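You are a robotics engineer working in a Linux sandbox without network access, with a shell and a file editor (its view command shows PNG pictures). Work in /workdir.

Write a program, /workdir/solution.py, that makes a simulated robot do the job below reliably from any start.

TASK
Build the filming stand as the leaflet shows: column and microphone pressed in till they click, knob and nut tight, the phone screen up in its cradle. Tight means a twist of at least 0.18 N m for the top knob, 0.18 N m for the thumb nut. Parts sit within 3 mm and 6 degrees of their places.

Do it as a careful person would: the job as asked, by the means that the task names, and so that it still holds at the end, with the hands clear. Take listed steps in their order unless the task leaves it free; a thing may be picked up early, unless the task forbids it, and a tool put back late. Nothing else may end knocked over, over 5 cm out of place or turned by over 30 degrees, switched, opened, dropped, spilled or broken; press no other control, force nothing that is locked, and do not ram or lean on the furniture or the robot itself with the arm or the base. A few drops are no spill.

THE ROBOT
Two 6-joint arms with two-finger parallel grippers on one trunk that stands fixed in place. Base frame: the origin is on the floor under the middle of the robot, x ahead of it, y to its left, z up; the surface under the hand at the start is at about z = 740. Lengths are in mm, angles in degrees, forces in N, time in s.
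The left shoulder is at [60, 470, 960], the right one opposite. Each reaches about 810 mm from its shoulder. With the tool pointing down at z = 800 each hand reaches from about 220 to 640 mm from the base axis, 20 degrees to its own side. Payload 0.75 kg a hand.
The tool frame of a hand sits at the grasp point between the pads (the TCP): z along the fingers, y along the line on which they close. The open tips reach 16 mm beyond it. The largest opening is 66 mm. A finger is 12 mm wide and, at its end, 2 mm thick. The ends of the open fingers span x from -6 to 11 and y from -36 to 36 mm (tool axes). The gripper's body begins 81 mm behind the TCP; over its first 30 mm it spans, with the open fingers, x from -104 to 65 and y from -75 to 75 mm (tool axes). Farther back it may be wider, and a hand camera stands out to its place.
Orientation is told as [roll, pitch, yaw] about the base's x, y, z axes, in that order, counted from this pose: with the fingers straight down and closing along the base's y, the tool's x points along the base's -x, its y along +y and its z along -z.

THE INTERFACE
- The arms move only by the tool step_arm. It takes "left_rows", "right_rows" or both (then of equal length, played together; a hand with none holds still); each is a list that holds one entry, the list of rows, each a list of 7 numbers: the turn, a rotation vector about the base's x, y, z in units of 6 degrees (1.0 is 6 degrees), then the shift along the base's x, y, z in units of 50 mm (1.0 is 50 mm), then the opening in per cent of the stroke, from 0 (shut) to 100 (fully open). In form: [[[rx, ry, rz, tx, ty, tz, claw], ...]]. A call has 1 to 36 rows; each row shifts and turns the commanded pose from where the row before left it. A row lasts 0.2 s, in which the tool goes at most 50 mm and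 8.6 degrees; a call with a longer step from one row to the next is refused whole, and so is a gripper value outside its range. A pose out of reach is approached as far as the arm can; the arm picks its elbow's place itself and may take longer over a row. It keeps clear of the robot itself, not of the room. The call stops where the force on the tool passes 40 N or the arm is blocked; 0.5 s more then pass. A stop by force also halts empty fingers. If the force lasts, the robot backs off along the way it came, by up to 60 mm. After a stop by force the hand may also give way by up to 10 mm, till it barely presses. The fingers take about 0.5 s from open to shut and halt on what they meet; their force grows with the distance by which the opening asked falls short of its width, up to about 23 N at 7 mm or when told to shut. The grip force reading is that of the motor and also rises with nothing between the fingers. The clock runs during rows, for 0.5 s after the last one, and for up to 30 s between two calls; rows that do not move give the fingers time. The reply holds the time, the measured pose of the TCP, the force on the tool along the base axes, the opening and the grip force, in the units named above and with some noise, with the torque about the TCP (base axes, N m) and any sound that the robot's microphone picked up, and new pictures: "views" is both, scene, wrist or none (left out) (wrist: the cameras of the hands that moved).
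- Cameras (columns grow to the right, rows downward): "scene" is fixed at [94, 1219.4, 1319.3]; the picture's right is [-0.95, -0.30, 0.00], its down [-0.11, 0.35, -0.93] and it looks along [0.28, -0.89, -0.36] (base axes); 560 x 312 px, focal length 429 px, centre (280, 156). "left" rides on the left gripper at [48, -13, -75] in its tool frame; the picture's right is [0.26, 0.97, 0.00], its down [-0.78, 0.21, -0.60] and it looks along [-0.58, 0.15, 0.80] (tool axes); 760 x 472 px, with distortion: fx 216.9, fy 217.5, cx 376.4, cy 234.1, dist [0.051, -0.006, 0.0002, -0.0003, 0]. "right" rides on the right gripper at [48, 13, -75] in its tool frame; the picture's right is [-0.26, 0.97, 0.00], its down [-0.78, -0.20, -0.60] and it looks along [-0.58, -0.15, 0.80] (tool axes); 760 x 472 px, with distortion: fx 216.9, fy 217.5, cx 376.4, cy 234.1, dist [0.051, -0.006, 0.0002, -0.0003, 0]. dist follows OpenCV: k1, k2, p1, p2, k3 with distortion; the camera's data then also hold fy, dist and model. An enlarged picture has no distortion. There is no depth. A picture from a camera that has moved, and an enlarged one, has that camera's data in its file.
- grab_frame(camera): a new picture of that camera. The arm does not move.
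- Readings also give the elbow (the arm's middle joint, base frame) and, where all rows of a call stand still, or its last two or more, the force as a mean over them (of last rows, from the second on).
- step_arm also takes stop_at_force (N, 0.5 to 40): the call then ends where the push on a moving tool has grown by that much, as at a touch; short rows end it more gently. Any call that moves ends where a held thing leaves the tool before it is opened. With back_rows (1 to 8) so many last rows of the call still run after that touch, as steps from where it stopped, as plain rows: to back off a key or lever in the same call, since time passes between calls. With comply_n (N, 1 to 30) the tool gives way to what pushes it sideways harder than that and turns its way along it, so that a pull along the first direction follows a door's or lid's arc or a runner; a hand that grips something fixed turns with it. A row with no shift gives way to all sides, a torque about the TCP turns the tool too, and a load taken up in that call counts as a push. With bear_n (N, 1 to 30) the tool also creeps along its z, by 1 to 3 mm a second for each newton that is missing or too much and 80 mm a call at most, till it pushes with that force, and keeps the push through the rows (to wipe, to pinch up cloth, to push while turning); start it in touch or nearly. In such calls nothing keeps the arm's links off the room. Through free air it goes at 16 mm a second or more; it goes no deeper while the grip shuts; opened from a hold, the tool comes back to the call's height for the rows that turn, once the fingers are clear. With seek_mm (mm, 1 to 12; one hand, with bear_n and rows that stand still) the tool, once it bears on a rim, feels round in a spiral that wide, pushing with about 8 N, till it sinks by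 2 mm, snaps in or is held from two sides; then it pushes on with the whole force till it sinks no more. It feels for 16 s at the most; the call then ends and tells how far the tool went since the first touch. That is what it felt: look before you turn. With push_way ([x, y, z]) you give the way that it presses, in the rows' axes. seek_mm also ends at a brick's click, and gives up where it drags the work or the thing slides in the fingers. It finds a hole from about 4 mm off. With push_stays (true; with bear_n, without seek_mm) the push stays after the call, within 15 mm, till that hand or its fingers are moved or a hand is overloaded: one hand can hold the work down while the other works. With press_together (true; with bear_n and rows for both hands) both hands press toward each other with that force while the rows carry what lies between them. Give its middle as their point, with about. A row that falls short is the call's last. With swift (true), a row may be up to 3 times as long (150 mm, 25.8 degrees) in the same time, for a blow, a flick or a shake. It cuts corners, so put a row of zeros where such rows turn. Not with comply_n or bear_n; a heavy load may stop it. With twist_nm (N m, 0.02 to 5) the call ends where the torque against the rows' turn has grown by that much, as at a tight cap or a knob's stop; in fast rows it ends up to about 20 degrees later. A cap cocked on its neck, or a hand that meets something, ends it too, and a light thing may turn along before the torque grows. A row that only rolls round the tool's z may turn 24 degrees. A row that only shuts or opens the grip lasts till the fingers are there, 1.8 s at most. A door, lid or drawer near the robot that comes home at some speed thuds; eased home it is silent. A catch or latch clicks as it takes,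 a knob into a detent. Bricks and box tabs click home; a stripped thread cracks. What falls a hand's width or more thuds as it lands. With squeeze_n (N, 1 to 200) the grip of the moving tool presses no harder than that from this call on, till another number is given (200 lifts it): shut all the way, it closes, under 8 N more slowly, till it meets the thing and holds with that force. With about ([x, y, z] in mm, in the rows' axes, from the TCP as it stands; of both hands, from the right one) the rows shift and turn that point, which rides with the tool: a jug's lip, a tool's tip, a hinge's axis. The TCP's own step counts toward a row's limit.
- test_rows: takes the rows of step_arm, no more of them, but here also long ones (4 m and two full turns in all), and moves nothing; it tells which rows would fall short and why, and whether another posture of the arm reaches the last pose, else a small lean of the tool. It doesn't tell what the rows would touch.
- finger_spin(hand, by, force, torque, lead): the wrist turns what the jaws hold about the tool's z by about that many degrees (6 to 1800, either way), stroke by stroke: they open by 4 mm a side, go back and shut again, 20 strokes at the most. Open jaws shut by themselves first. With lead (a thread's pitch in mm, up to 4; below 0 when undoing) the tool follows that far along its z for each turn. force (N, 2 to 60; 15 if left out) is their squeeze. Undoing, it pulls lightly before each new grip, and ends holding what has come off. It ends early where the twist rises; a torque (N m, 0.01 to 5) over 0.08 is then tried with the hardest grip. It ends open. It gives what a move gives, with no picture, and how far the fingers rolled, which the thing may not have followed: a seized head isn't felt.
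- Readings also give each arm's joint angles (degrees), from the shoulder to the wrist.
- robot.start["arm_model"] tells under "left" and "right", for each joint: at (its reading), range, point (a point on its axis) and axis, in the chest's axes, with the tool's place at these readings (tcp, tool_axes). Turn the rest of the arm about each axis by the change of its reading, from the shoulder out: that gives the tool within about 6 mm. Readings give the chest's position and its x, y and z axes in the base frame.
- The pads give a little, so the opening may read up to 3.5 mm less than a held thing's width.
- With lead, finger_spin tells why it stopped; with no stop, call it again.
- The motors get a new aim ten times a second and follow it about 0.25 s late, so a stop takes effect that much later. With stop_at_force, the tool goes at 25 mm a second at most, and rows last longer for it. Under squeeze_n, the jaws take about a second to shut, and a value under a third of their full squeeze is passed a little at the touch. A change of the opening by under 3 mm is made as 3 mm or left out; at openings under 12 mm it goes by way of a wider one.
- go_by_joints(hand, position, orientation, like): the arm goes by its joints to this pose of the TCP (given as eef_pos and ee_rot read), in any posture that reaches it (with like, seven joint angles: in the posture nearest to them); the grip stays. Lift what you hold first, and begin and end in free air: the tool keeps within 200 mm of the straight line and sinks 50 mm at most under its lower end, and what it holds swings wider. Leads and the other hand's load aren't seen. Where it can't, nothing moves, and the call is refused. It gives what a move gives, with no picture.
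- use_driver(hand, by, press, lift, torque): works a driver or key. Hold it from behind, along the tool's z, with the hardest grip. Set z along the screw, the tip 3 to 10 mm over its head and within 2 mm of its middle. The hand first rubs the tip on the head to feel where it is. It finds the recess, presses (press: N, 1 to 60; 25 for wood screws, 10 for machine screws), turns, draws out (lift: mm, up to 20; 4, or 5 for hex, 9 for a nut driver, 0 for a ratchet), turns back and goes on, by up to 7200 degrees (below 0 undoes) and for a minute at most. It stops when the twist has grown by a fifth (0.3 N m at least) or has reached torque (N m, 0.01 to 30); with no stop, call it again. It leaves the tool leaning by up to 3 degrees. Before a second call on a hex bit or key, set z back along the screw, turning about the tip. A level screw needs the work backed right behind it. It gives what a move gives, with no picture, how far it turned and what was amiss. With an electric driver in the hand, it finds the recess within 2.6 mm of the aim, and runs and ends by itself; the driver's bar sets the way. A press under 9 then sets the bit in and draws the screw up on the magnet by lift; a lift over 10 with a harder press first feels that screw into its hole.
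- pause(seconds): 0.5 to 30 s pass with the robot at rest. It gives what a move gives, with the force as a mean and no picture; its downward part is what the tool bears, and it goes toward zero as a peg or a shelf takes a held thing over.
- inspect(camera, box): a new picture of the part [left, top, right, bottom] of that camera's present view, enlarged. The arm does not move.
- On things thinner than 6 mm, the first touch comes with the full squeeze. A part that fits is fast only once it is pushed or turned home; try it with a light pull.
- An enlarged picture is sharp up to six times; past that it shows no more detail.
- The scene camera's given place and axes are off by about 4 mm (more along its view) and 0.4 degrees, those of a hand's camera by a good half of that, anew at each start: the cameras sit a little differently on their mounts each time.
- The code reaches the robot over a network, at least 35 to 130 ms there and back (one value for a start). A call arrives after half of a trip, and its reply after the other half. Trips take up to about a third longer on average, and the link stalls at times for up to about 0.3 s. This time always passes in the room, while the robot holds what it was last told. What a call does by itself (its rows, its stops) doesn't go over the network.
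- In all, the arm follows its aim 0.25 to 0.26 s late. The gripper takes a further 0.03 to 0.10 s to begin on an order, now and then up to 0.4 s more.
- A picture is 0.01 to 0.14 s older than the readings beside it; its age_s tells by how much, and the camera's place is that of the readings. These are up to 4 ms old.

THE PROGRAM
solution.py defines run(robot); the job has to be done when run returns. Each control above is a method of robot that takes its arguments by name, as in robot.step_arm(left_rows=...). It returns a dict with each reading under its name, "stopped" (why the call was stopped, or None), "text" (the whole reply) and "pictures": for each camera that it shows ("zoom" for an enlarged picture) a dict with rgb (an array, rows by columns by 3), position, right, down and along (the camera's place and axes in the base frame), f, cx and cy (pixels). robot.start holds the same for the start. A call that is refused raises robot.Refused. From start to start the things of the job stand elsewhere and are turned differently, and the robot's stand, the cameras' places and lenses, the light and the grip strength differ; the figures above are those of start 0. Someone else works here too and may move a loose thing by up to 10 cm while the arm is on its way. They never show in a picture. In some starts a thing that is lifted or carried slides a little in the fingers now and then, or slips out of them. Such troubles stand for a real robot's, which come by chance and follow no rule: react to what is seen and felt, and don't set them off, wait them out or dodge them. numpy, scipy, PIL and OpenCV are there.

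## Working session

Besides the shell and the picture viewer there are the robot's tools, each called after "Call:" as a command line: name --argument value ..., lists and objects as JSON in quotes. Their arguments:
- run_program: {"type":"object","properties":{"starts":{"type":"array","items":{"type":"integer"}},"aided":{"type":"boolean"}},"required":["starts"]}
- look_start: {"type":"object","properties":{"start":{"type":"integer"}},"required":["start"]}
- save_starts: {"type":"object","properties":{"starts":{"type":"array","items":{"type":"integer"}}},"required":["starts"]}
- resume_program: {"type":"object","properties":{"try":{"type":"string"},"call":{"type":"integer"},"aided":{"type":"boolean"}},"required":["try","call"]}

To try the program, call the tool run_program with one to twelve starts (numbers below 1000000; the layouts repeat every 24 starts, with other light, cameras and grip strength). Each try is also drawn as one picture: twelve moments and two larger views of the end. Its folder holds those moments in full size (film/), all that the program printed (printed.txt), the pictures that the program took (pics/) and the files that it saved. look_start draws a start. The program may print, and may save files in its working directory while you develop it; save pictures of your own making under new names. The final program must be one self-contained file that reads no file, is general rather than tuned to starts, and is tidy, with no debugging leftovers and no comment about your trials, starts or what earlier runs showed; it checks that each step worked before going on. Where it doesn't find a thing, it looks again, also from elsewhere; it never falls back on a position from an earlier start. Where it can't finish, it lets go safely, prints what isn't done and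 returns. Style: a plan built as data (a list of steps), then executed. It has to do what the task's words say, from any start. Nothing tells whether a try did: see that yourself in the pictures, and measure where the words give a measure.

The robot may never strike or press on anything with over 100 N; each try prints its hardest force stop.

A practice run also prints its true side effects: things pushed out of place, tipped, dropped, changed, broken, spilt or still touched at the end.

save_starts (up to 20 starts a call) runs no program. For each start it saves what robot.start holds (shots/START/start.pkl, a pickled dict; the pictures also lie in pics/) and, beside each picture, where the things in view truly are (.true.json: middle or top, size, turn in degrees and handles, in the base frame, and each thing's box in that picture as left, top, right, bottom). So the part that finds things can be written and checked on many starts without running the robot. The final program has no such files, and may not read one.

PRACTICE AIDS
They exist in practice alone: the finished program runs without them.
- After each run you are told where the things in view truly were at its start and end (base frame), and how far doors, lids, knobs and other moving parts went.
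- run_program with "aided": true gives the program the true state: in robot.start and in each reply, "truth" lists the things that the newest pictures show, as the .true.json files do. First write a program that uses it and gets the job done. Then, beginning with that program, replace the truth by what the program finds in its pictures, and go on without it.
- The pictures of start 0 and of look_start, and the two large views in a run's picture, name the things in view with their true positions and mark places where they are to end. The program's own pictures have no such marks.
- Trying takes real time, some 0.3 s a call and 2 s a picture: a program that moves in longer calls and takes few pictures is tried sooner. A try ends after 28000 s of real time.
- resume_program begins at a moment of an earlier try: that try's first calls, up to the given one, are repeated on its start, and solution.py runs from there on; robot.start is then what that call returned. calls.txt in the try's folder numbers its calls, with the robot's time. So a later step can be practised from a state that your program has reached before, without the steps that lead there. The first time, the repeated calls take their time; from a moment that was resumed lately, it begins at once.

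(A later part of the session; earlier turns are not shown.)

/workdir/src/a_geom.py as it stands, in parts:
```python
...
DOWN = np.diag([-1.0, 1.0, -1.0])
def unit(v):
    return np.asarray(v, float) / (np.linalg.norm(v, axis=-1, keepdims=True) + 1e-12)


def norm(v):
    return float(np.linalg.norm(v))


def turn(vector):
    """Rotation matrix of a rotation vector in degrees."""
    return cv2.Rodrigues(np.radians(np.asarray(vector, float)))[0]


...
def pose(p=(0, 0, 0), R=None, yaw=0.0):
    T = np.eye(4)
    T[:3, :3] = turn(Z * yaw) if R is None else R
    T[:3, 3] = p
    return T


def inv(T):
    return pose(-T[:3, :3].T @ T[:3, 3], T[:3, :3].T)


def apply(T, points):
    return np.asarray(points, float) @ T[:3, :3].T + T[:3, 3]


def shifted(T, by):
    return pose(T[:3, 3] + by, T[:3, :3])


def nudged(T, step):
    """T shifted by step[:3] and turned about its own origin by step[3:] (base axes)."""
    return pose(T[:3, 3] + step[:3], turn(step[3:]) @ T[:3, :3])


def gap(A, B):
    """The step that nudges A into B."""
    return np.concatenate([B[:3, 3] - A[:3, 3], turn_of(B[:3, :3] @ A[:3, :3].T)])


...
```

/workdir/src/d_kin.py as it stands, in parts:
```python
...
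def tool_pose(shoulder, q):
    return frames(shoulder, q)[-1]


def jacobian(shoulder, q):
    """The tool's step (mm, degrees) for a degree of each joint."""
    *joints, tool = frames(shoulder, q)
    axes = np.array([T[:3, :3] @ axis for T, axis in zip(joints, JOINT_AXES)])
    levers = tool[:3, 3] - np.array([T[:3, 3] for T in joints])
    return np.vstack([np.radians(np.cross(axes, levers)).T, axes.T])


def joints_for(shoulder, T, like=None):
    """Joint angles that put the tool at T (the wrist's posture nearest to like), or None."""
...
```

```bash
cd /workdir && cat > dev/lib1.py <<'EOF'
# experiment helpers (dev only)
import pickle,time
np.set_printoptions(precision=2,suppress=True,linewidth=200)
CAL={'right':([-2.1,0.53,0.31,3.56,-0.78,4.73],[1.05,2.34,-0.91,-0.01,0.11,0.01],[2.7,0.27,3.15,0.27,-0.65,0.94]),'left':([-0.64,-0.56,-0.19,-0.12,0.43,-4.22],[-0.1,-2.46,1.82,-0.16,0.07,0],[-2.37,-1.49,-0.49,-0.04,0.54,0.77])}
def rpy2R(r): return Rotation.from_euler('xyz',r,degrees=True).as_matrix()@DOWN
def R2rpy(R): return Rotation.from_matrix(R@DOWN).as_euler('xyz',degrees=True)
def toolR(az,tilt,roll=0): return turn(Z*az)@turn(-Y*tilt)@DOWN@turn(Z*roll)
class XArm:
    BIAS=np.array([-.05,-1.15,-.45,0,-.2,0]); BAND=np.array([.125,.85,.6,.35,.4,.2])
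    def __init__(s,robot,h,both):
        s.r,s.h=robot,h; s.sg=1 if h=='right' else -1; s.sh=np.array([60,-470*s.sg,960.]); s.both=both; both.append(s)
        s.o=np.array(CAL[h][0]); w=np.array(CAL[h][2]); s.W=pose(w[:3],turn(w[3:])); s.log=[]
        s.read(robot.start); s.aim=s.q.copy(); s.claw=min(100,s.width/.66); s.bias=s.BIAS.copy()
    def read(s,r):
        h=s.h; q=np.delete(r[h+'_joint angles'],2)*[s.sg,1,1,s.sg,1,s.sg]; T=pose(r[h+'_eef_pos'],rpy2R(r[h+'_ee_rot']))
        J=jacobian(s.sh,q); w=1/np.array([.1]*3+[.12]*3)**2
        s.q=q+np.linalg.solve(J.T@(J*w[:,None])+np.eye(6)/.1**2,J.T@(w*gap(tool_pose(s.sh,q),T)))
        s.width=r[h+'_width']; s.force=np.array(r[h+'_contact_force']); s.moment=np.array(r[h+'_moment']); s.last=r
    def true(s,q=None): return s.W@tool_pose(s.sh,(s.q if q is None else q)+s.o)
    def ik(s,T): return joints_for(s.sh,inv(s.W)@T,s.q+s.o)-s.o
    def take(s,r):
        for a in s.both: a.read(r)
        return r
    def send(s,qs,claws=None,**k):
        Ts=[tool_pose(s.sh,q) for q in [s.aim]+list(qs)]; claws=claws or [s.claw]*len(qs)
        rows=[[*map(float,g[3:]/6),*map(float,g[:3]/50),float(c)] for g,c in zip(map(gap,Ts,Ts[1:]),claws)]
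        for i in range(0,len(rows),36):
            r=s.take(s.r.step_arm(**{s.h+'_rows':[rows[i:i+36]]},**k))
            if r['stopped']: print('stopped:',r['stopped']); break
        s.aim=np.array(qs[-1]); s.claw=claws[-1]; return r
    def path(s,q0,q1,v=30,w=6,line=False):
        A,B=tool_pose(s.sh,q0),tool_pose(s.sh,q1); g=gap(A,B); n=int(max(norm(g[:3])/v*1.1,norm(g[3:])/w*1.2,np.abs(q1-q0).max()/8))+1
        if line: return [joints_for(s.sh,nudged(A,g*(i+1)/n),q0+(q1-q0)*(i+1)/n) for i in range(n)]
        return [q0+(q1-q0)*(i+1)/n for i in range(n)]
    def go(s,T,v=30,line=False,hold=1,**k):
        q=s.ik(T); p=[s.q]+s.path(s.q,q,v,line=line); qs=[b+s.bias+s.BAND*np.clip((b-a)/.03,-1,1) for a,b in zip(p,p[1:])]
        return s.send(qs+qs[-1:]*hold,**k)
    def settle(s,T,tries=3,tol=.15,way=-Z):
        q=s.ik(T); d=np.linalg.solve(jacobian(s.sh,q),np.r_[way,0,0,0]); sg=np.where(d>=0,1,-1); sg[0]=1
        errs=[]
        for i in range(tries):
            c=q+s.bias+sg*s.BAND
            back=c-sg*(2*s.BAND+.1)-d*2
            s.send([back,back,c-d*.7,c,c])
            e=gap(T,s.true()); errs.append(e); s.bias=s.bias+(q-s.q)
            if norm(e[:2])<tol: break
        s.sgn=sg
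        return np.array(errs)
    def grip(s,c,**k): return s.send([s.aim],[c],**k)
    def note(s,tag):
        s.log.append((tag,s.aim.copy(),s.q.copy(),s.force,s.moment,s.width,s.last['time_s'],s.last['text']))
        print('%-10s'%tag,s.true()[:3,3],'lag',s.aim-s.q,'F',s.force,s.moment,'w',s.width,'t',s.last['time_s'],flush=True)
    def extra(s):
        t=[l for l in s.last['text'].split('\n') if not l.startswith(('left_','right_','chest','time_s'))]
        if t: print('   >',t)
EOF
cat > dev/x1.py <<'EOF'
def run(robot):
    both=[]; a=XArm(robot,'right',both); b=XArm(robot,'left',both)
    b.go(pose((330,330,1030),toolR(-10,0)))
    R=toolR(50,30); P=np.array([470,-10,758+14.])
    a.claw=0
    a.go(pose(P+[0,0,120],R)); a.go(pose(P+[0,0,15],R),line=True); a.note('above')
    print(a.settle(pose(P+[0,0,8],R),4,0)); a.note('settled')
    print(a.settle(pose(P+[1,0,6],R),2,0)); print(a.settle(pose(P+[0,-.5,4],R),2,0))
    q0=a.q.copy(); lag=a.aim-a.q; T0=a.true()
    for dz in(2,4,6,8,12,16,24,32,44,56,70):
        r=a.send([a.ik(shifted(T0,-Z*dz))+lag]*2); a.note('dz%d'%dz); a.extra()
        if r['stopped'] or abs(a.force[2])>28: break
    a.send(a.path(a.aim,a.ik(shifted(T0,Z*10))+lag)); a.note('up')
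    print(a.settle(pose(P+[0,0,8],R),2,0)); a.note('settled')
    # stop_at_force
    T0=a.true(); lag=a.aim-a.q
    r=a.send([a.ik(shifted(T0,-Z*dz))+lag for dz in range(3,45,3)],stop_at_force=3); a.note('saf'); a.extra()
    a.aim=a.q.copy(); a.go(pose(P+[0,0,20],R)); print(a.settle(pose(P+[0,0,8],R),2,0)); a.note('settled'); print(a.bias)
    a.take(robot.go_by_joints(hand='right',position=list(map(float,tool_pose(a.sh,a.aim)[:3,3]+[0,0,20])),orientation=list(map(float,R2rpy(tool_pose(a.sh,a.aim)[:3,:3])))))
    a.aim=joints_for(a.sh,shifted(tool_pose(a.sh,a.aim),Z*20),a.q); a.note('goj'); a.bias=a.BIAS.copy()
    print(a.settle(pose(P+[0,0,4],R),2,0)); a.note('settled'); print(a.bias)
    for n in(5,15,25):
        r=a.send([a.aim]*8,bear_n=n,push_way=[0,0,-1]); a.note('bear%d'%n); a.extra()
        a.take(robot.pause(seconds=.5)); a.note('pause')
    a.aim=a.q.copy(); a.go(pose(P+[0,0,20],R)); a.note('up'); print(a.settle(pose(P+[0,0,20],R),2,0)); a.note('settled'); print(a.bias)
    T=shifted(tool_pose(a.sh,a.q),Z*60)
    a.take(robot.go_by_joints(hand='right',position=list(map(float,T[:3,3])),orientation=list(map(float,R2rpy(T[:3,:3]))))); a.aim=joints_for(a.sh,T,a.q); a.bias=a.BIAS.copy()
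    # the base: held by its big socket
    a.claw=100; R=toolR(0,25); P=np.array([555,5,746+32.])
    R=toolR(90,35) if 0 else toolR(0,45)
    a.go(pose(P+[-20,0,90],R)); a.go(pose(P+[0,0,30],R),line=True); a.settle(pose(P,R),2); a.note('socket')
    a.grip(0); a.note('grip'); T0=a.true(); lag=a.bias
    for name,w in(('x',-X),('y',Y),('z',Z)):
        T0=a.true()
        for d in(5,10,20,30,45,60):
            r=a.send([a.ik(shifted(T0,w*d))+lag]*3); a.note('%s%d'%(name,d)); a.extra()
            if r['stopped'] or norm(a.true()[:3,3]-T0[:3,3])>14: break
        T1=a.true(); T1[2,3]=T0[2,3]
        a.send(a.path(a.aim,a.ik(T1)+lag)); a.note('relax')
    a.grip(100); a.go(shifted(a.true(),Z*100),line=True)
    pickle.dump(a.log,open('log.pkl','wb'))
EOF
cat src/a_geom.py src/d_kin.py dev/lib1.py dev/x1.py > solution.py && python3 -c "exec(open('solution.py').read())"
```

```text
(no output)
```

Call:
run_program --starts '[0]'

```text
start 0: the program crashed; ended at 40 s after 29 calls; force stops 2, the hardest at 46 N; side effects: rig base is still touched; picture: runs/010_start0/film.png
truly, at the start (base frame, mm): short spacer middle [423.0, 122.0, 773.0], turned -163.0 degrees; long spacer middle [383.0, 22.0, 783.0], turned -8.0 degrees; lamp yoke middle [625.0, 328.0, 754.0], turned 90.0 degrees; spot lamp middle [634.0, -249.0, 769.0], turned -109.0 degrees; spot lamp middle [630.0, -358.0, 769.0], turned -91.0 degrees; camera boom middle [503.0, 255.0, 774.0], turned 0.0 degrees; thick washer middle [544.0, -369.0, 750.0], turned 93.0 degrees; counterweight middle [503.0, -154.0, 752.0], turned 10.0 degrees; counterweight middle [551.0, -256.0, 752.0], turned -65.0 degrees; phone cradle middle [381.0, 343.0, 753.0], turned 91.0 degrees;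 phone middle [425.0, -195.0, 762.0], turned -90.0 degrees; square column middle [567.0, -157.0, 759.0], turned -122.0 degrees; top knob middle [488.0, -359.0, 758.0], turned -180.0 degrees; thumb nut middle [395.0, -282.0, 754.0], turned 101.0 degrees; microphone middle [498.0, -300.0, 756.0], turned -12.0 degrees; stand base middle [500.0, 5.0, 767.0], turned -90.0 degrees
truly, at the end (base frame, mm): short spacer middle [423.0, 122.0, 773.0], turned -163.0 degrees; long spacer middle [383.0, 22.0, 783.0], turned -8.0 degrees; lamp yoke middle [625.0, 328.0, 754.0], turned 90.0 degrees; spot lamp middle [634.0, -249.0, 769.0], turned -110.0 degrees; spot lamp middle [630.0, -358.0, 769.0], turned -91.0 degrees; camera boom middle [503.0, 255.0, 774.0], turned 0.0 degrees; thick washer middle [544.0, -369.0, 750.0], turned 93.0 degrees; counterweight middle [503.0, -154.0, 752.0], turned 10.0 degrees; counterweight middle [551.0, -256.0, 752.0], turned -65.0 degrees; phone cradle middle [381.0, 343.0, 753.0], turned 91.0 degrees; phone middle [425.0, -195.0, 762.0], turned -90.0 degrees; square column middle [567.0, -157.0, 759.0], turned -122.0 degrees; top knob middle [488.0, -359.0, 758.0], turned -180.0 degrees; thumb nut middle [395.0, -282.0, 754.0], turned 100.0 degrees; microphone middle [498.0, -301.0, 756.0], turned -62.0 degrees; stand base middle [500.0, 5.0, 767.0], turned -90.0 degrees
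d its limit at 46 N (the readings are from after the stop); the commanded pose is now the measured one']
up         [478.74   0.24 814.79] lag [ 0.4   2.26  0.96 -2.08 -1.34  2.3 ] F [ 0.3  0.6 -3.7] [ 0.12 -0.02  0.  ] w 0.0 t 30.5
[[12.45 11.1  47.65  2.75 -2.77  0.01]
 [-4.15 -3.87  2.13  0.14 -0.07  0.04]]
settled    [465.85 -13.87 782.13] lag [ 0.65  5.59 -1.45 -2.12 -0.63  2.3 ] F [-2.  -0.6  1.5] [-0.08  0.07  0.01] w 0.0 t 33.7
stopped: stopped in row 5 (right hand): the force on the tool changed by as much as was asked; the commanded pose now lies on the row's line, as far along as the tool got
saf        [467.18 -12.77 777.55] lag [ 0.67  9.98 -2.07 -1.54 -3.96  1.73] F [-0.7  0.1  2.4] [ 0.1  -0.11 -0.03] w 0.0 t 35.3
   > ["right joints allow a turn about the tool's z of: [180.0, -160.0]", 'stops so far: 1, the hardest at 46 N', "stopped in row 5 (right hand): the force on the tool changed by as much as was asked; the commanded pose now lies on the row's line, as far along as the tool got"]
stopped: stopped in row 5 (right hand): the force on the tool passed its limit at 46 N (the readings are from after the stop); the commanded pose is now the measured one
[[ 3.36  4.53 -2.41 -0.13  0.11 -0.87]
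 [-0.29 -3.45  2.33 -0.55  0.38  0.22]]
settled    [469.71 -13.45 782.33] lag [ 0.67  4.77  0.55 -1.16 -2.62  0.92] F [ 0.  -1.5  1.5] [-0.05  0.12 -0.02] w 0.0 t 39.3
[ 0.55  3.92  1.15 -0.81 -2.22  0.72]
goj        [468.51 -13.65 777.55] lag [ 0.45  1.87  0.93 -0.12 -0.21  0.02] F [-3.3 -5.  28.1] [-0.18  0.16 -0.06] w 0.0 t 40.2
Traceback (most recent call last):
  File "solution.py", line 325, in run
    print(a.settle(pose(P+[0,0,4],R),2,0)); a.note('settled'); print(a.bias)
          ~~~~~~~~^^^^^^^^^^^^^^^^^^^^^^^
  File "solution.py", line 293, in settle
    s.send([back,back,c-d*.7,c,c])
    ~~~~~~^^^^^^^^^^^^^^^^^^^^^^^^
  File "solution.py", line 277, in send
    r=s.take(s.r.step_arm(**{s.h+'_rows':[rows[i:i+36]]},**k))
             ~~~~~~~~~~~~^^^^^^^^^^^^^^^^^^^^^^^^^^^^^^^^^^^^
Refused: row 1 steps farther than a row can; nothing moved
```

```bash
cd /workdir && head -c 6000 runs/010_start0/printed.txt; tail -3 runs/010_start0/calls.txt
```

```text
above      [472.67 -10.14 793.4 ] lag [ 0.58  0.28 -1.04 -2.37 -0.69  2.65] F [-3.9 -3.6  0.8] [-0.06  0.15  0.01] w 0.0 t 7.6
[[ 2.18  0.97  7.31  1.07 -0.18  0.46]
 [ 0.44  0.03  0.74 -0.04  0.12  0.08]
 [ 0.46 -0.36 -0.99 -0.05 -0.03 -0.17]
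 [-1.19  0.12  0.24  0.1   0.16  0.02]]
settled    [468.81  -9.88 780.24] lag [ 0.51  0.43 -1.23 -2.72 -0.47  2.64] F [-3.3 -4.1  2.1] [-0.07  0.08 -0.02] w 0.0 t 13.9
[[-0.02 -0.57 -0.4  -0.17 -0.16  0.03]
 [ 1.24  1.6   2.06  0.31 -0.25  0.04]]
[[-0.4  -0.4   1.76  0.19 -0.01  0.07]
 [ 0.94 -0.01  1.7   0.1  -0.19 -0.28]]
dz2        [471.58  -9.55 777.7 ] lag [ 0.5   1.07 -1.3  -2.21 -0.08  2.17] F [-5.5 -6.5  7.8] [-0.15  0.14 -0.03] w 0.0 t 21.3
   > ["right joints allow a turn about the tool's z of: [180.0, -160.0]"]
dz4        [472.21  -9.01 777.6 ] lag [ 0.49  1.22 -1.25 -2.07 -0.05  1.98] F [-5.1 -5.7  8.6] [-0.14  0.15 -0.01] w 0.0 t 22.3
   > ["right joints allow a turn about the tool's z of: [180.0, -160.0]"]
dz6        [472.74  -8.23 777.49] lag [ 0.47  1.33 -1.14 -1.97 -0.09  1.86] F [-4.9 -5.6 11.5] [-0.17  0.17  0.01] w 0.0 t 23.3
   > ["right joints allow a turn about the tool's z of: [180.0, -160.0]"]
dz8        [473.18  -7.77 777.5 ] lag [ 0.47  1.52 -1.13 -1.96 -0.09  1.84] F [-6.3 -7.3 13.1] [-0.17  0.15 -0.02] w 0.0 t 24.3
   > ["right joints allow a turn about the tool's z of: [180.0, -160.0]"]
dz12       [474.23  -6.32 777.61] lag [ 0.47  1.78 -0.87 -2.03 -0.31  2.21] F [-6.3 -9.3 15.1] [-0.15  0.09  0.01] w 0.0 t 25.3
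   > ["right joints allow a turn about the tool's z of: [180.0, -160.0]"]
dz16       [475.41  -4.59 777.44] lag [ 0.45  1.98 -0.55 -2.07 -0.48  2.18] F [-8.9 -8.5 18.6] [-0.2   0.14  0.  ] w 0.0 t 26.3
   > ["right joints allow a turn about the tool's z of: [180.0, -160.0]"]
dz24       [476.86  -3.22 777.55] lag [ 0.46  2.83 -0.76 -2.01 -0.41  2.12] F [ -9.3 -10.9  22.7] [-0.27  0.19  0.02] w 0.0 t 27.3
   > ["right joints allow a turn about the tool's z of: [180.0, -160.0]"]
dz32       [479.06  -0.42 777.49] lag [ 0.44  3.46 -0.67 -1.97 -0.17  2.14] F [-11.7 -14.1  27.6] [-0.24  0.25  0.  ] w 0.0 t 28.3
   > ["right joints allow a turn about the tool's z of: [180.0, -160.0]"]
stopped: stopped in row 2 (right hand): the force on the tool passed its limit at 46 N (the readings are from after the stop); the commanded pose is now the measured one
dz44       [479.58   3.7  777.62] lag [ 0.25  4.67 -0.85 -2.07 -0.23  2.12] F [0.6 1.3 1. ] [ 0.14 -0.03  0.01] w 0.1 t 29.3
   > ["right joints allow a turn about the tool's z of: [180.0, -160.0]", 'stops so far: 1, the hardest at 46 N', 'stopped in row 2 (right hand): the force on the tool passed its limit at 46 N (the readings are from after the stop); the commanded pose is now the measured one']
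up         [478.74   0.24 814.79] lag [ 0.4   2.26  0.96 -2.08 -1.34  2.3 ] F [ 0.3  0.6 -3.7] [ 0.12 -0.02  0.  ] w 0.0 t 30.5
[[12.45 11.1  47.65  2.75 -2.77  0.01]
 [-4.15 -3.87  2.13  0.14 -0.07  0.04]]
settled    [465.85 -13.87 782.13] lag [ 0.65  5.59 -1.45 -2.12 -0.63  2.3 ] F [-2.  -0.6  1.5] [-0.08  0.07  0.01] w 0.0 t 33.7
stopped: stopped in row 5 (right hand): the force on the tool changed by as much as was asked; the commanded pose now lies on the row's line, as far along as the tool got
saf        [467.18 -12.77 777.55] lag [ 0.67  9.98 -2.07 -1.54 -3.96  1.73] F [-0.7  0.1  2.4] [ 0.1  -0.11 -0.03] w 0.0 t 35.3
   > ["right joints allow a turn about the tool's z of: [180.0, -160.0]", 'stops so far: 1, the hardest at 46 N', "stopped in row 5 (right hand): the force on the tool changed by as much as was asked; the commanded pose now lies on the row's line, as far along as the tool got"]
stopped: stopped in row 5 (right hand): the force on the tool passed its limit at 46 N (the readings are from after the stop); the commanded pose is now the measured one
[[ 3.36  4.53 -2.41 -0.13  0.11 -0.87]
 [-0.29 -3.45  2.33 -0.55  0.38  0.22]]
settled    [469.71 -13.45 782.33] lag [ 0.67  4.77  0.55 -1.16 -2.62  0.92] F [ 0.  -1.5  1.5] [-0.05  0.12 -0.02] w 0.0 t 39.3
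[ 0.55  3.92  1.15 -0.81 -2.22  0.72]
goj        [468.51 -13.65 777.55] lag [ 0.45  1.87  0.93 -0.12 -0.21  0.02] F [-3.3 -5.  28.1] [-0.18  0.16 -0.06] w 0.0 t 40.2
Traceback (most recent call last):
  File "solution.py", line 325, in run
    print(a.settle(pose(P+[0,0,4],R),2,0)); a.note('settled'); print(a.bias)
          ~~~~~~~~^^^^^^^^^^^^^^^^^^^^^^^
  File "solution.py", line 293, in settle
    s.send([back,back,c-d*.7,c,c])
    ~~~~~~^^^^^^^^^^^^^^^^^^^^^^^^
  File "solution.py", line 277, in send
    r=s.take(s.r.step_arm(**{s.h+'_rows':[rows[i:i+36]]},**k))
             ~~~~~~~~~~~~^^^^^^^^^^^^^^^^^^^^^^^^^^^^^^^^^^^^
Refused: row 1 steps farther than a row can; nothing moved
26 37.7 s step_arm
27 39.3 s step_arm
28 40.2 s go_by_joints
```

View /workdir/runs/010_start0/film.png

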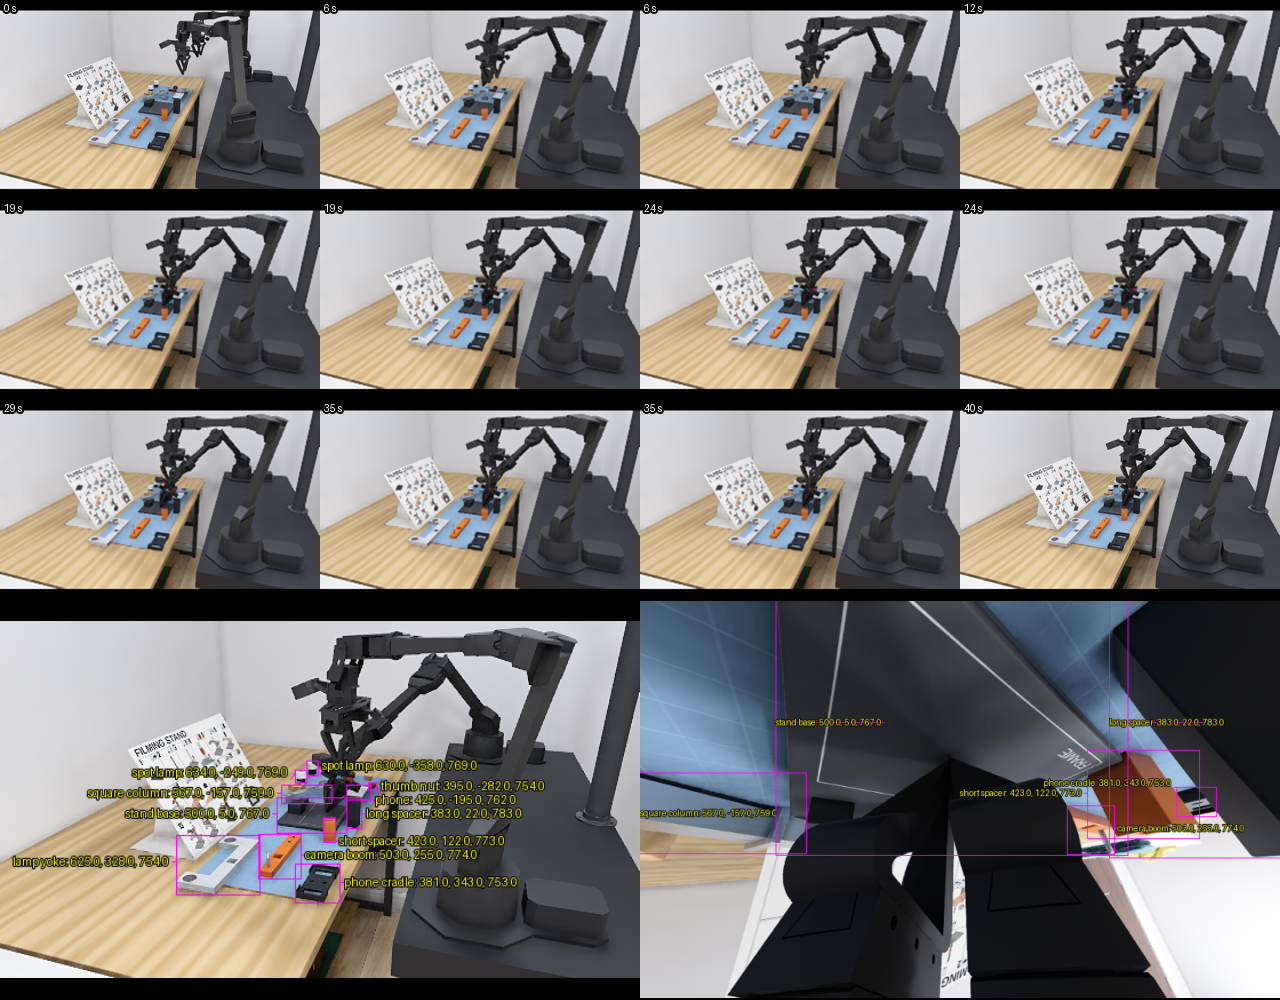

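```bash
cd /workdir && cat >> dev/lib1.py <<'EOF'
KP=np.radians([43,265,227,10.4,37.1,10.4])
def wrench(a,F,M=(0,0,0)):
    J=jacobian(a.sh,a.q); R=a.W[:3,:3].T
    return (J[:3].T@(R@F)*180/np.pi/1000+J[3:].T@(R@np.array(M,float)))/KP
def sync(a,q=None):
    q=a.q+a.bias if q is None else q; T=tool_pose(a.sh,q)
    a.take(a.r.go_by_joints(hand=a.h,position=list(map(float,T[:3,3])),orientation=list(map(float,R2rpy(T[:3,:3]))))); a.aim=q.copy()
SNAPS=[]
def snap(a,P=None,rad=60,tag=''):
    if P is None: p=a.r.grab_frame(camera=a.h)['pictures'][a.h]
    else:
        c,A=np.array([48,13*a.sg,-75.]),np.array([[-0.26*a.sg,0.97,0],[-0.78,-0.205*a.sg,-0.60],[-0.58,-0.15*a.sg,0.80]])
        q=A@(apply(inv(a.true()),P)-c); u,v=376.4+216.9*q[0]/q[2],234.1+217.5*q[1]/q[2]; hh=min(230,max(40,rad*217/q[2]+8)); w=hh*760/472
        u=np.clip(u,w,760-w); v=np.clip(v,hh,472-hh); p=a.r.inspect(camera=a.h,box=[int(u-w),int(v-hh),int(u+w),int(v+hh)])['pictures']['zoom']
    p=dict(p); p.update(cam=a.h,tag=tag,true=a.true(),q=a.q.copy(),others=[(b.h,b.true(),b.width) for b in a.both]); SNAPS.append(p); pickle.dump(SNAPS,open('snaps.pkl','wb')); return p
def watch(a,P,az,tilt,dist,ray=(0,-0.45,1)):
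    c,A=np.array([48,13*a.sg,-75.]),np.array([[-0.26*a.sg,0.97,0],[-0.78,-0.205*a.sg,-0.60],[-0.58,-0.15*a.sg,0.80]])
    R=toolR(az,tilt); return pose(np.array(P)-R@(c+A.T@unit(ray)*dist),R)
EOF
cat > dev/x2.py <<'EOF'
def run(robot):
    both=[]; a=XArm(robot,'right',both); b=XArm(robot,'left',both); sync(a); sync(b)
    b.go(pose((330,330,1030),toolR(-10,0)))
    for az,t,P in((45,52,(555,5,980)),(0,65,(555,5,850))):
        T=pose(P,toolR(az,t)); a.go(shifted(T,Z*30)); q=a.ik(T); d=np.linalg.solve(jacobian(a.sh,q),np.r_[-Z,0,0,0]); sg=np.where(d>=0,1,-1); sg[0]=1
        print('q',q,'d',d*10)
        def rep(tag): print('%-8s'%tag,gap(T,a.true()),'q-qt',a.q-q,'lag',a.aim-a.q)
        c=q+a.bias+sg*a.BAND
        for i in range(5):
            back=c-sg*(2*a.BAND+.3)-d*2
            a.send([back]*3+[c-d*1.5,c-d*.7,c,c]); rep('rep')
            if i==0:
                for k in range(3): a.take(robot.pause(seconds=.7)); rep(' wait')
                c=c+q-a.q
        for j,step,n in((0,.025,3),(0,-.06,7),(4,.1,3),(4,-.2,6),(1,.05,2)):
            for i in range(n): c=c+np.eye(6)[j]*step; a.send([c]); rep('j%d %+.2f'%(j,step))
        a.go(shifted(T,Z*100))
    # the base: held by its big socket
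    a.claw=100; P=np.array([555,5,746+34.]); R=toolR(0,60)
    a.go(pose(P+[-20,0,90],R)); a.go(pose(P+[0,0,30],R),line=True); a.go(pose(P,R),line=True,v=10); a.note('socket')
    a.grip(0); a.note('grip')
    for name,w in(('x',-X),('y',Y),('z',Z)):
        T0=a.true(); q0=a.q.copy(); d=np.linalg.solve(jacobian(a.sh,q0),np.r_[w,0,0,0])
        for f in(2,4,7,10,14,19,25):
            c=q0+a.bias+a.BAND*np.sign(d)+wrench(a,w*f)
            r=a.send(a.path(a.aim,c)+[c]*2); a.note('%s%d'%(name,f))
            if r['stopped']: a.aim=a.q.copy()
            if r['stopped'] or norm(a.true()[:3,3]-T0[:3,3])>12: break
        T1=a.true(); T1[2,3]=T0[2,3]
        a.send(a.path(a.aim,a.ik(T1)+a.bias)); a.note('relax')
    a.grip(100); a.go(shifted(a.true(),Z*100),line=True)
    # the yoke, held at several distances from its middle
    a.go(watch(a,(600,300,800),65,60,480))
    R0=toolR(90,0)
    for off in(0,25,50):
        T=pose((625+28,328+off,746+17),toolR(-90,15)); b.claw=85
        b.go(shifted(T,Z*100)); b.go(shifted(T,Z*25),line=True); b.go(T,line=True,v=8); b.note('yoke'); b.grip(0); b.note('grip')
        b.go(shifted(T,Z*50),line=True,v=8); b.note('lift'); b.take(robot.pause(seconds=3)); b.note('wait'); snap(a,(625,328,800),130)
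        b.go(T,line=True,v=8); b.grip(85); b.go(shifted(T,Z*60),line=True)
EOF
cat src/a_geom.py src/d_kin.py dev/lib1.py dev/x2.py > solution.py && python3 - <<'EOF'
exec(open('solution.py').read())
class R: start=pickle.load(open('shots/0/start.pkl','rb'))
both=[]; a=XArm(R,'right',both); b=XArm(R,'left',both)
print(a.ik(pose((555,5,980),toolR(45,52))),a.ik(pose((555,5,850),toolR(0,65))),a.ik(pose((555,5,780),toolR(0,60))))
print(a.ik(watch(a,(600,300,800),65,60,480)), watch(a,(600,300,800),65,60,480)[:3,3])
for off in (0,50): print(b.ik(pose((625+28,328+off,746+17),toolR(-90,15))))
EOF
```

```text
[44.79 39.32 60.72 -0.91 28.59 -7.72] [ 57.86  62.69  48.93 -77.9   52.38  94.19] [ 57.23  71.03  42.9  -73.4   50.4   92.72]
[ 44.95  22.09 101.35 -87.81 -17.7   68.45] [433.86 -27.23 951.44]
[ -8.8   70.7   28.22 -14.84  78.92  88.09]
[ -4.02  67.71  34.26 -15.13  77.21  93.53]
```

```bash
cd /workdir && sed -i 's/625+28,328+off/625-28,328+off/; s/watch(a,(600,300,800),65,60,480)/watch(a,(600,300,800),70,35,400)/' dev/x2.py && cat src/a_geom.py src/d_kin.py dev/lib1.py dev/x2.py > solution.py && python3 - <<'EOF'
exec(open('solution.py').read())
class R: start=pickle.load(open('shots/0/start.pkl','rb'))
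both=[]; a=XArm(R,'right',both); b=XArm(R,'left',both)
T=watch(a,(600,300,800),70,35,400); print(T[:3,3]); print(a.ik(T))
for off in (0,50): print(b.ik(pose((625-28,328+off,746+17),toolR(-90,15))))
EOF
```

```text
[ 520.61  105.46 1037.9 ]Traceback (most recent call last):
  File "<stdin>", line 4, in <module>
  File "<string>", line 269, in ik
TypeError: unsupported operand type(s) for -: 'NoneType' and 'float'
```

```bash
cd /workdir && sed -i 's/watch(a,(600,300,800),70,35,400)/watch(a,(600,300,800),65,45,500)/' dev/x2.py && cat src/a_geom.py src/d_kin.py dev/lib1.py dev/x2.py > solution.py && python3 - <<'EOF'
exec(open('solution.py').read())
class R: start=pickle.load(open('shots/0/start.pkl','rb'))
both=[]; a=XArm(R,'right',both); b=XArm(R,'left',both)
T=watch(a,(600,300,800),65,45,500); print(T[:3,3]); print(a.ik(T))
for off in (0,50): print(b.ik(pose((625-28,328+off,746+17),toolR(-90,15))))
EOF
```

```text
[ 447.68    4.88 1052.06]
[ 47.86  24.96  67.77  15.02  45.82 -31.06]
[ -9.68  53.2   63.68 -16.56  61.41  92.39]
[ -4.43  51.94  66.22 -16.78  61.55  97.9 ]
```

Call:
run_program --starts '[0]'

```text
start 0: the program crashed; ended at 40 s after 35 calls; force stops 0; side effects: none; picture: runs/011_start0/film.png
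truly, at the start (base frame, mm): short spacer middle [423.0, 122.0, 773.0], turned -163.0 degrees; long spacer middle [383.0, 22.0, 783.0], turned -8.0 degrees; lamp yoke middle [625.0, 328.0, 754.0], turned 90.0 degrees; spot lamp middle [634.0, -249.0, 769.0], turned -109.0 degrees; spot lamp middle [630.0, -358.0, 769.0], turned -91.0 degrees; camera boom middle [503.0, 255.0, 774.0], turned 0.0 degrees; thick washer middle [544.0, -369.0, 750.0], turned 93.0 degrees; counterweight middle [503.0, -154.0, 752.0], turned 10.0 degrees; counterweight middle [551.0, -256.0, 752.0], turned -65.0 degrees; phone cradle middle [381.0, 343.0, 753.0], turned 91.0 degrees; phone middle [425.0, -195.0, 762.0], turned -90.0 degrees; square column middle [567.0, -157.0, 759.0], turned -122.0 degrees; top knob middle [488.0, -359.0, 758.0], turned -180.0 degrees; thumb nut middle [395.0, -282.0, 754.0], turned 101.0 degrees; microphone middle [498.0, -300.0, 756.0], turned -12.0 degrees; stand base middle [500.0, 5.0, 767.0], turned -90.0 degrees
truly, at the end (base frame, mm): short spacer middle [423.0, 122.0, 773.0], turned -163.0 degrees; long spacer middle [383.0, 22.0, 783.0], turned -8.0 degrees; lamp yoke middle [625.0, 328.0, 754.0], turned 90.0 degrees; spot lamp middle [634.0, -249.0, 769.0], turned -109.0 degrees; spot lamp middle [630.0, -358.0, 769.0], turned -91.0 degrees; camera boom middle [503.0, 255.0, 774.0], turned 0.0 degrees; thick washer middle [544.0, -369.0, 750.0], turned 93.0 degrees; counterweight middle [503.0, -154.0, 752.0], turned 10.0 degrees; counterweight middle [551.0, -256.0, 752.0], turned -65.0 degrees; phone cradle middle [381.0, 343.0, 753.0], turned 91.0 degrees; phone middle [425.0, -195.0, 762.0], turned -90.0 degrees; square column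 middle [567.0, -157.0, 759.0], turned -122.0 degrees; top knob middle [488.0, -359.0, 758.0], turned -180.0 degrees; thumb nut middle [395.0, -282.0, 754.0], turned 101.0 degrees; microphone middle [498.0, -300.0, 756.0], turned -12.0 degrees; stand base middle [500.0, 5.0, 767.0], turned -90.0 degrees
.65 -0.16 -0.11 -0.66  0.12]
j4 +0.10 [-0.22 -2.25 -1.58 -0.25  0.48 -0.07] q-qt [-0.17 -0.13  0.27  0.34  0.39 -0.24] lag [-0.09 -0.59 -0.28 -0.23 -0.54  0.3 ]
j4 +0.10 [-0.13 -2.27 -1.69 -0.24  0.46 -0.08] q-qt [-0.18 -0.13  0.29  0.34  0.34 -0.24] lag [-0.09 -0.6  -0.3  -0.23 -0.39  0.31]
j4 +0.10 [-0.13 -2.28 -1.98 -0.25  0.48 -0.08] q-qt [-0.18 -0.11  0.3   0.34  0.33 -0.24] lag [-0.09 -0.62 -0.31 -0.23 -0.29  0.31]
j4 -0.20 [-0.02 -2.57 -2.58 -0.3   0.52 -0.1 ] q-qt [-0.2  -0.08  0.34  0.34  0.33 -0.25] lag [-0.06 -0.64 -0.35 -0.23 -0.49  0.31]
j4 -0.20 [ 0.17 -2.78 -2.77 -0.33  0.53 -0.07] q-qt [-0.24 -0.07  0.34  0.43  0.35 -0.38] lag [-0.03 -0.66 -0.35 -0.32 -0.7   0.44]
j4 -0.20 [ 0.84 -1.87 -1.52  0.11  0.3  -0.01] q-qt [-0.27 -0.04  0.29  0.83 -0.09 -0.67] lag [ 0.01 -0.69 -0.3  -0.72 -0.46  0.74]
j4 -0.20 [ 1.73 -3.06 -1.61 -0.03  0.14 -0.39] q-qt [-0.27 -0.09  0.41 -0.09 -0.2   0.22] lag [ 0.   -0.63 -0.42  0.2  -0.55 -0.15]
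j4 -0.20 [ 2.41 -2.06 -0.28  0.44 -0.13 -0.45] q-qt [-0.26 -0.07  0.4   0.04 -0.73  0.24] lag [-0.01 -0.65 -0.41  0.07 -0.22 -0.18]
j4 -0.20 [ 2.31 -1.98 -0.46  0.47 -0.11 -0.38] q-qt [-0.27 -0.07  0.44  0.23 -0.78  0.05] lag [ 0.01 -0.66 -0.45 -0.12 -0.38  0.01]
j1 +0.05 [ 2.31 -1.98 -0.56  0.47 -0.11 -0.38] q-qt [-0.27 -0.06  0.44  0.23 -0.78  0.05] lag [ 0.01 -0.61 -0.45 -0.12 -0.38  0.01]
j1 +0.05 [ 2.31 -1.97 -0.67  0.44 -0.1  -0.37] q-qt [-0.27 -0.05  0.42  0.22 -0.75  0.05] lag [ 0.01 -0.58 -0.43 -0.11 -0.41  0.02]
Traceback (most recent call last):
  File "solution.py", line 327, in run
    T=pose(P,toolR(az,t)); a.go(shifted(T,Z*30)); q=a.ik(T); d=np.linalg.solve(jacobian(a.sh,q),np.r_[-Z,0,0,0]); sg=np.where(d>=0,1,-1); sg[0]=1
                           ~~~~^^^^^^^^^^^^^^^^^
  File "solution.py", line 286, in go
    return s.send(qs+qs[-1:]*hold,**k)
           ~~~~~~^^^^^^^^^^^^^^^^^^^^^
  File "solution.py", line 277, in send
    r=s.take(s.r.step_arm(**{s.h+'_rows':[rows[i:i+36]]},**k))
             ~~~~~~~~~~~~^^^^^^^^^^^^^^^^^^^^^^^^^^^^^^^^^^^^
Refused: row 1 steps farther than a row can; nothing moved
```

```bash
cd /workdir && head -30 runs/011_start0/printed.txt | cut -c1-170
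```

```text
q [44.79 39.32 60.72 -0.91 28.59 -7.72] d [ 0.    0.43  1.17 -0.05 -1.6   0.05]
rep      [ 0.95  0.01 -3.95 -0.33 -0.15 -0.01] q-qt [ 0.01  0.39 -0.   -0.47 -0.27  0.15] lag [ 0.06 -0.69  0.15  0.12 -0.33  0.05]
 wait    [ 0.66 -0.25 -4.56 -0.41 -0.06 -0.  ] q-qt [ 0.01  0.37  0.08 -0.46 -0.22  0.14] lag [ 0.06 -0.67  0.07  0.11 -0.38  0.06]
 wait    [ 0.65 -0.27 -5.05 -0.43 -0.05 -0.  ] q-qt [ 0.01  0.4   0.13 -0.46 -0.27  0.14] lag [ 0.06 -0.7   0.02  0.11 -0.33  0.06]
 wait    [ 0.86 -0.39 -5.45 -0.42 -0.06 -0.02] q-qt [-0.01  0.42  0.16 -0.46 -0.34  0.14] lag [ 0.08 -0.72 -0.01  0.11 -0.26  0.06]
rep      [-0.72 -0.59  2.5   0.06  0.01  0.02] q-qt [-0.01 -0.34  0.15  0.11  0.16 -0.06] lag [ 0.09 -0.38 -0.16  0.   -0.41  0.13]
rep      [-0.61 -1.29  2.13  0.11  0.14  0.03] q-qt [-0.11 -0.4   0.3   0.45  0.13 -0.34] lag [ 0.19 -0.32 -0.31 -0.34 -0.39  0.4 ]
rep      [-0.74 -0.96  2.37 -0.02  0.06 -0.15] q-qt [ 0.02 -0.37  0.17 -0.26  0.25  0.36] lag [ 0.06 -0.36 -0.18  0.37 -0.5  -0.3 ]
rep      [-1.16 -0.25  1.87 -0.02  0.24 -0.12] q-qt [ 0.07 -0.25 -0.   -0.15  0.43  0.37] lag [ 0.01 -0.47 -0.01  0.25 -0.69 -0.31]
j0 +0.03 [-1.26 -0.34  1.57 -0.05  0.27 -0.12] q-qt [ 0.07 -0.25  0.03 -0.15  0.44  0.37] lag [ 0.04 -0.47 -0.04  0.25 -0.7  -0.31]
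j0 +0.03 [-1.16 -0.62  0.65 -0.13  0.34 -0.2 ] q-qt [ 0.06 -0.2   0.06 -0.27  0.47  0.53] lag [ 0.07 -0.52 -0.07  0.38 -0.72 -0.46]
j0 +0.03 [-1.16 -0.62  0.45 -0.14  0.35 -0.2 ] q-qt [ 0.06 -0.19  0.06 -0.27  0.46  0.53] lag [ 0.09 -0.54 -0.07  0.38 -0.72 -0.46]
j0 -0.06 [-1.27 -0.63  0.25 -0.15  0.36 -0.19] q-qt [ 0.07 -0.2   0.11 -0.28  0.43  0.53] lag [ 0.03 -0.53 -0.12  0.39 -0.69 -0.47]
j0 -0.06 [-1.18 -0.74 -0.15 -0.18  0.38 -0.2 ] q-qt [ 0.06 -0.16  0.11 -0.29  0.44  0.52] lag [-0.02 -0.56 -0.12  0.4  -0.7  -0.46]
j0 -0.06 [-1.17 -0.74 -0.45 -0.2   0.39 -0.2 ] q-qt [ 0.06 -0.14  0.12 -0.29  0.43  0.52] lag [-0.08 -0.58 -0.13  0.4  -0.69 -0.46]
j0 -0.06 [-1.36 -0.63 -0.93 -0.22  0.43 -0.11] q-qt [ 0.05 -0.12  0.15 -0.11  0.43  0.31] lag [-0.13 -0.61 -0.16  0.22 -0.68 -0.25]
j0 -0.06 [-1.44 -0.55 -1.12 -0.2   0.45 -0.07] q-qt [ 0.05 -0.11  0.17 -0.    0.4   0.22] lag [-0.19 -0.62 -0.18  0.11 -0.65 -0.15]
j0 -0.06 [-0.45 -1.47 -1.19 -0.2   0.44 -0.07] q-qt [-0.1  -0.09  0.16  0.22  0.39 -0.08] lag [-0.11 -0.63 -0.17 -0.11 -0.64  0.14]
j0 -0.06 [-0.46 -1.48 -1.3  -0.2   0.46 -0.08] q-qt [-0.1  -0.08  0.15  0.22  0.41 -0.06] lag [-0.17 -0.65 -0.16 -0.11 -0.66  0.12]
j4 +0.10 [-0.22 -2.25 -1.58 -0.25  0.48 -0.07] q-qt [-0.17 -0.13  0.27  0.34  0.39 -0.24] lag [-0.09 -0.59 -0.28 -0.23 -0.54  0.3 ]
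j4 +0.10 [-0.13 -2.27 -1.69 -0.24  0.46 -0.08] q-qt [-0.18 -0.13  0.29  0.34  0.34 -0.24] lag [-0.09 -0.6  -0.3  -0.23 -0.39  0.31]
j4 +0.10 [-0.13 -2.28 -1.98 -0.25  0.48 -0.08] q-qt [-0.18 -0.11  0.3   0.34  0.33 -0.24] lag [-0.09 -0.62 -0.31 -0.23 -0.29  0.31]
j4 -0.20 [-0.02 -2.57 -2.58 -0.3   0.52 -0.1 ] q-qt [-0.2  -0.08  0.34  0.34  0.33 -0.25] lag [-0.06 -0.64 -0.35 -0.23 -0.49  0.31]
j4 -0.20 [ 0.17 -2.78 -2.77 -0.33  0.53 -0.07] q-qt [-0.24 -0.07  0.34  0.43  0.35 -0.38] lag [-0.03 -0.66 -0.35 -0.32 -0.7   0.44]
j4 -0.20 [ 0.84 -1.87 -1.52  0.11  0.3  -0.01] q-qt [-0.27 -0.04  0.29  0.83 -0.09 -0.67] lag [ 0.01 -0.69 -0.3  -0.72 -0.46  0.74]
j4 -0.20 [ 1.73 -3.06 -1.61 -0.03  0.14 -0.39] q-qt [-0.27 -0.09  0.41 -0.09 -0.2   0.22] lag [ 0.   -0.63 -0.42  0.2  -0.55 -0.15]
j4 -0.20 [ 2.41 -2.06 -0.28  0.44 -0.13 -0.45] q-qt [-0.26 -0.07  0.4   0.04 -0.73  0.24] lag [-0.01 -0.65 -0.41  0.07 -0.22 -0.18]
j4 -0.20 [ 2.31 -1.98 -0.46  0.47 -0.11 -0.38] q-qt [-0.27 -0.07  0.44  0.23 -0.78  0.05] lag [ 0.01 -0.66 -0.45 -0.12 -0.38  0.01]
j1 +0.05 [ 2.31 -1.98 -0.56  0.47 -0.11 -0.38] q-qt [-0.27 -0.06  0.44  0.23 -0.78  0.05] lag [ 0.01 -0.61 -0.45 -0.12 -0.38  0.01]
j1 +0.05 [ 2.31 -1.97 -0.67  0.44 -0.1  -0.37] q-qt [-0.27 -0.05  0.42  0.22 -0.75  0.05] lag [ 0.01 -0.58 -0.43 -0.11 -0.41  0.02]
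```

```bash
cd /workdir && python3 - <<'EOF'
s=open('dev/lib1.py').read()
s=s.replace("""        rows=[[*map(float,g[3:]/6),*map(float,g[:3]/50),float(c)] for g,c in zip(map(gap,Ts,Ts[1:]),claws)]
""","""        rows=[]
        for g,c in zip(map(gap,Ts,Ts[1:]),claws):
            n=int(max(norm(g[:3])/48,norm(g[3:])/8.3))+1; rows+=[[*map(float,g[3:]/6/n),*map(float,g[:3]/50/n),float(c)]]*n
""")
open('dev/lib1.py','w').write(s)
s=open('dev/x2.py').read()
i=s.index("    for az,t,P in"); j=s.index("    # the base")
s=s[:i]+"""    T=pose((555,5,980),toolR(45,52)); a.go(shifted(T,Z*30)); a.go(T,line=True,v=8)
    def rep(tag): print('%-8s'%tag,gap(T,a.true()),'lag',a.aim-a.q,a.last['right_joint angles'])
    for i in range(6): a.send([a.aim]); rep('zero1')
    for i in range(3): a.send([a.aim]*10); rep('zero10')
    for i in range(6): a.send([a.aim+1e-3*(-1)**i]); rep('tiny1')
    for i in range(3): a.send([a.aim+1e-3*(-1)**k for k in range(10)]); rep('tiny10')
    a.go(shifted(T,Z*30))
"""+s[j:]
open('dev/x2.py','w').write(s)
EOF
cat src/a_geom.py src/d_kin.py dev/lib1.py dev/x2.py > solution.py
```

```text
(no output)
```

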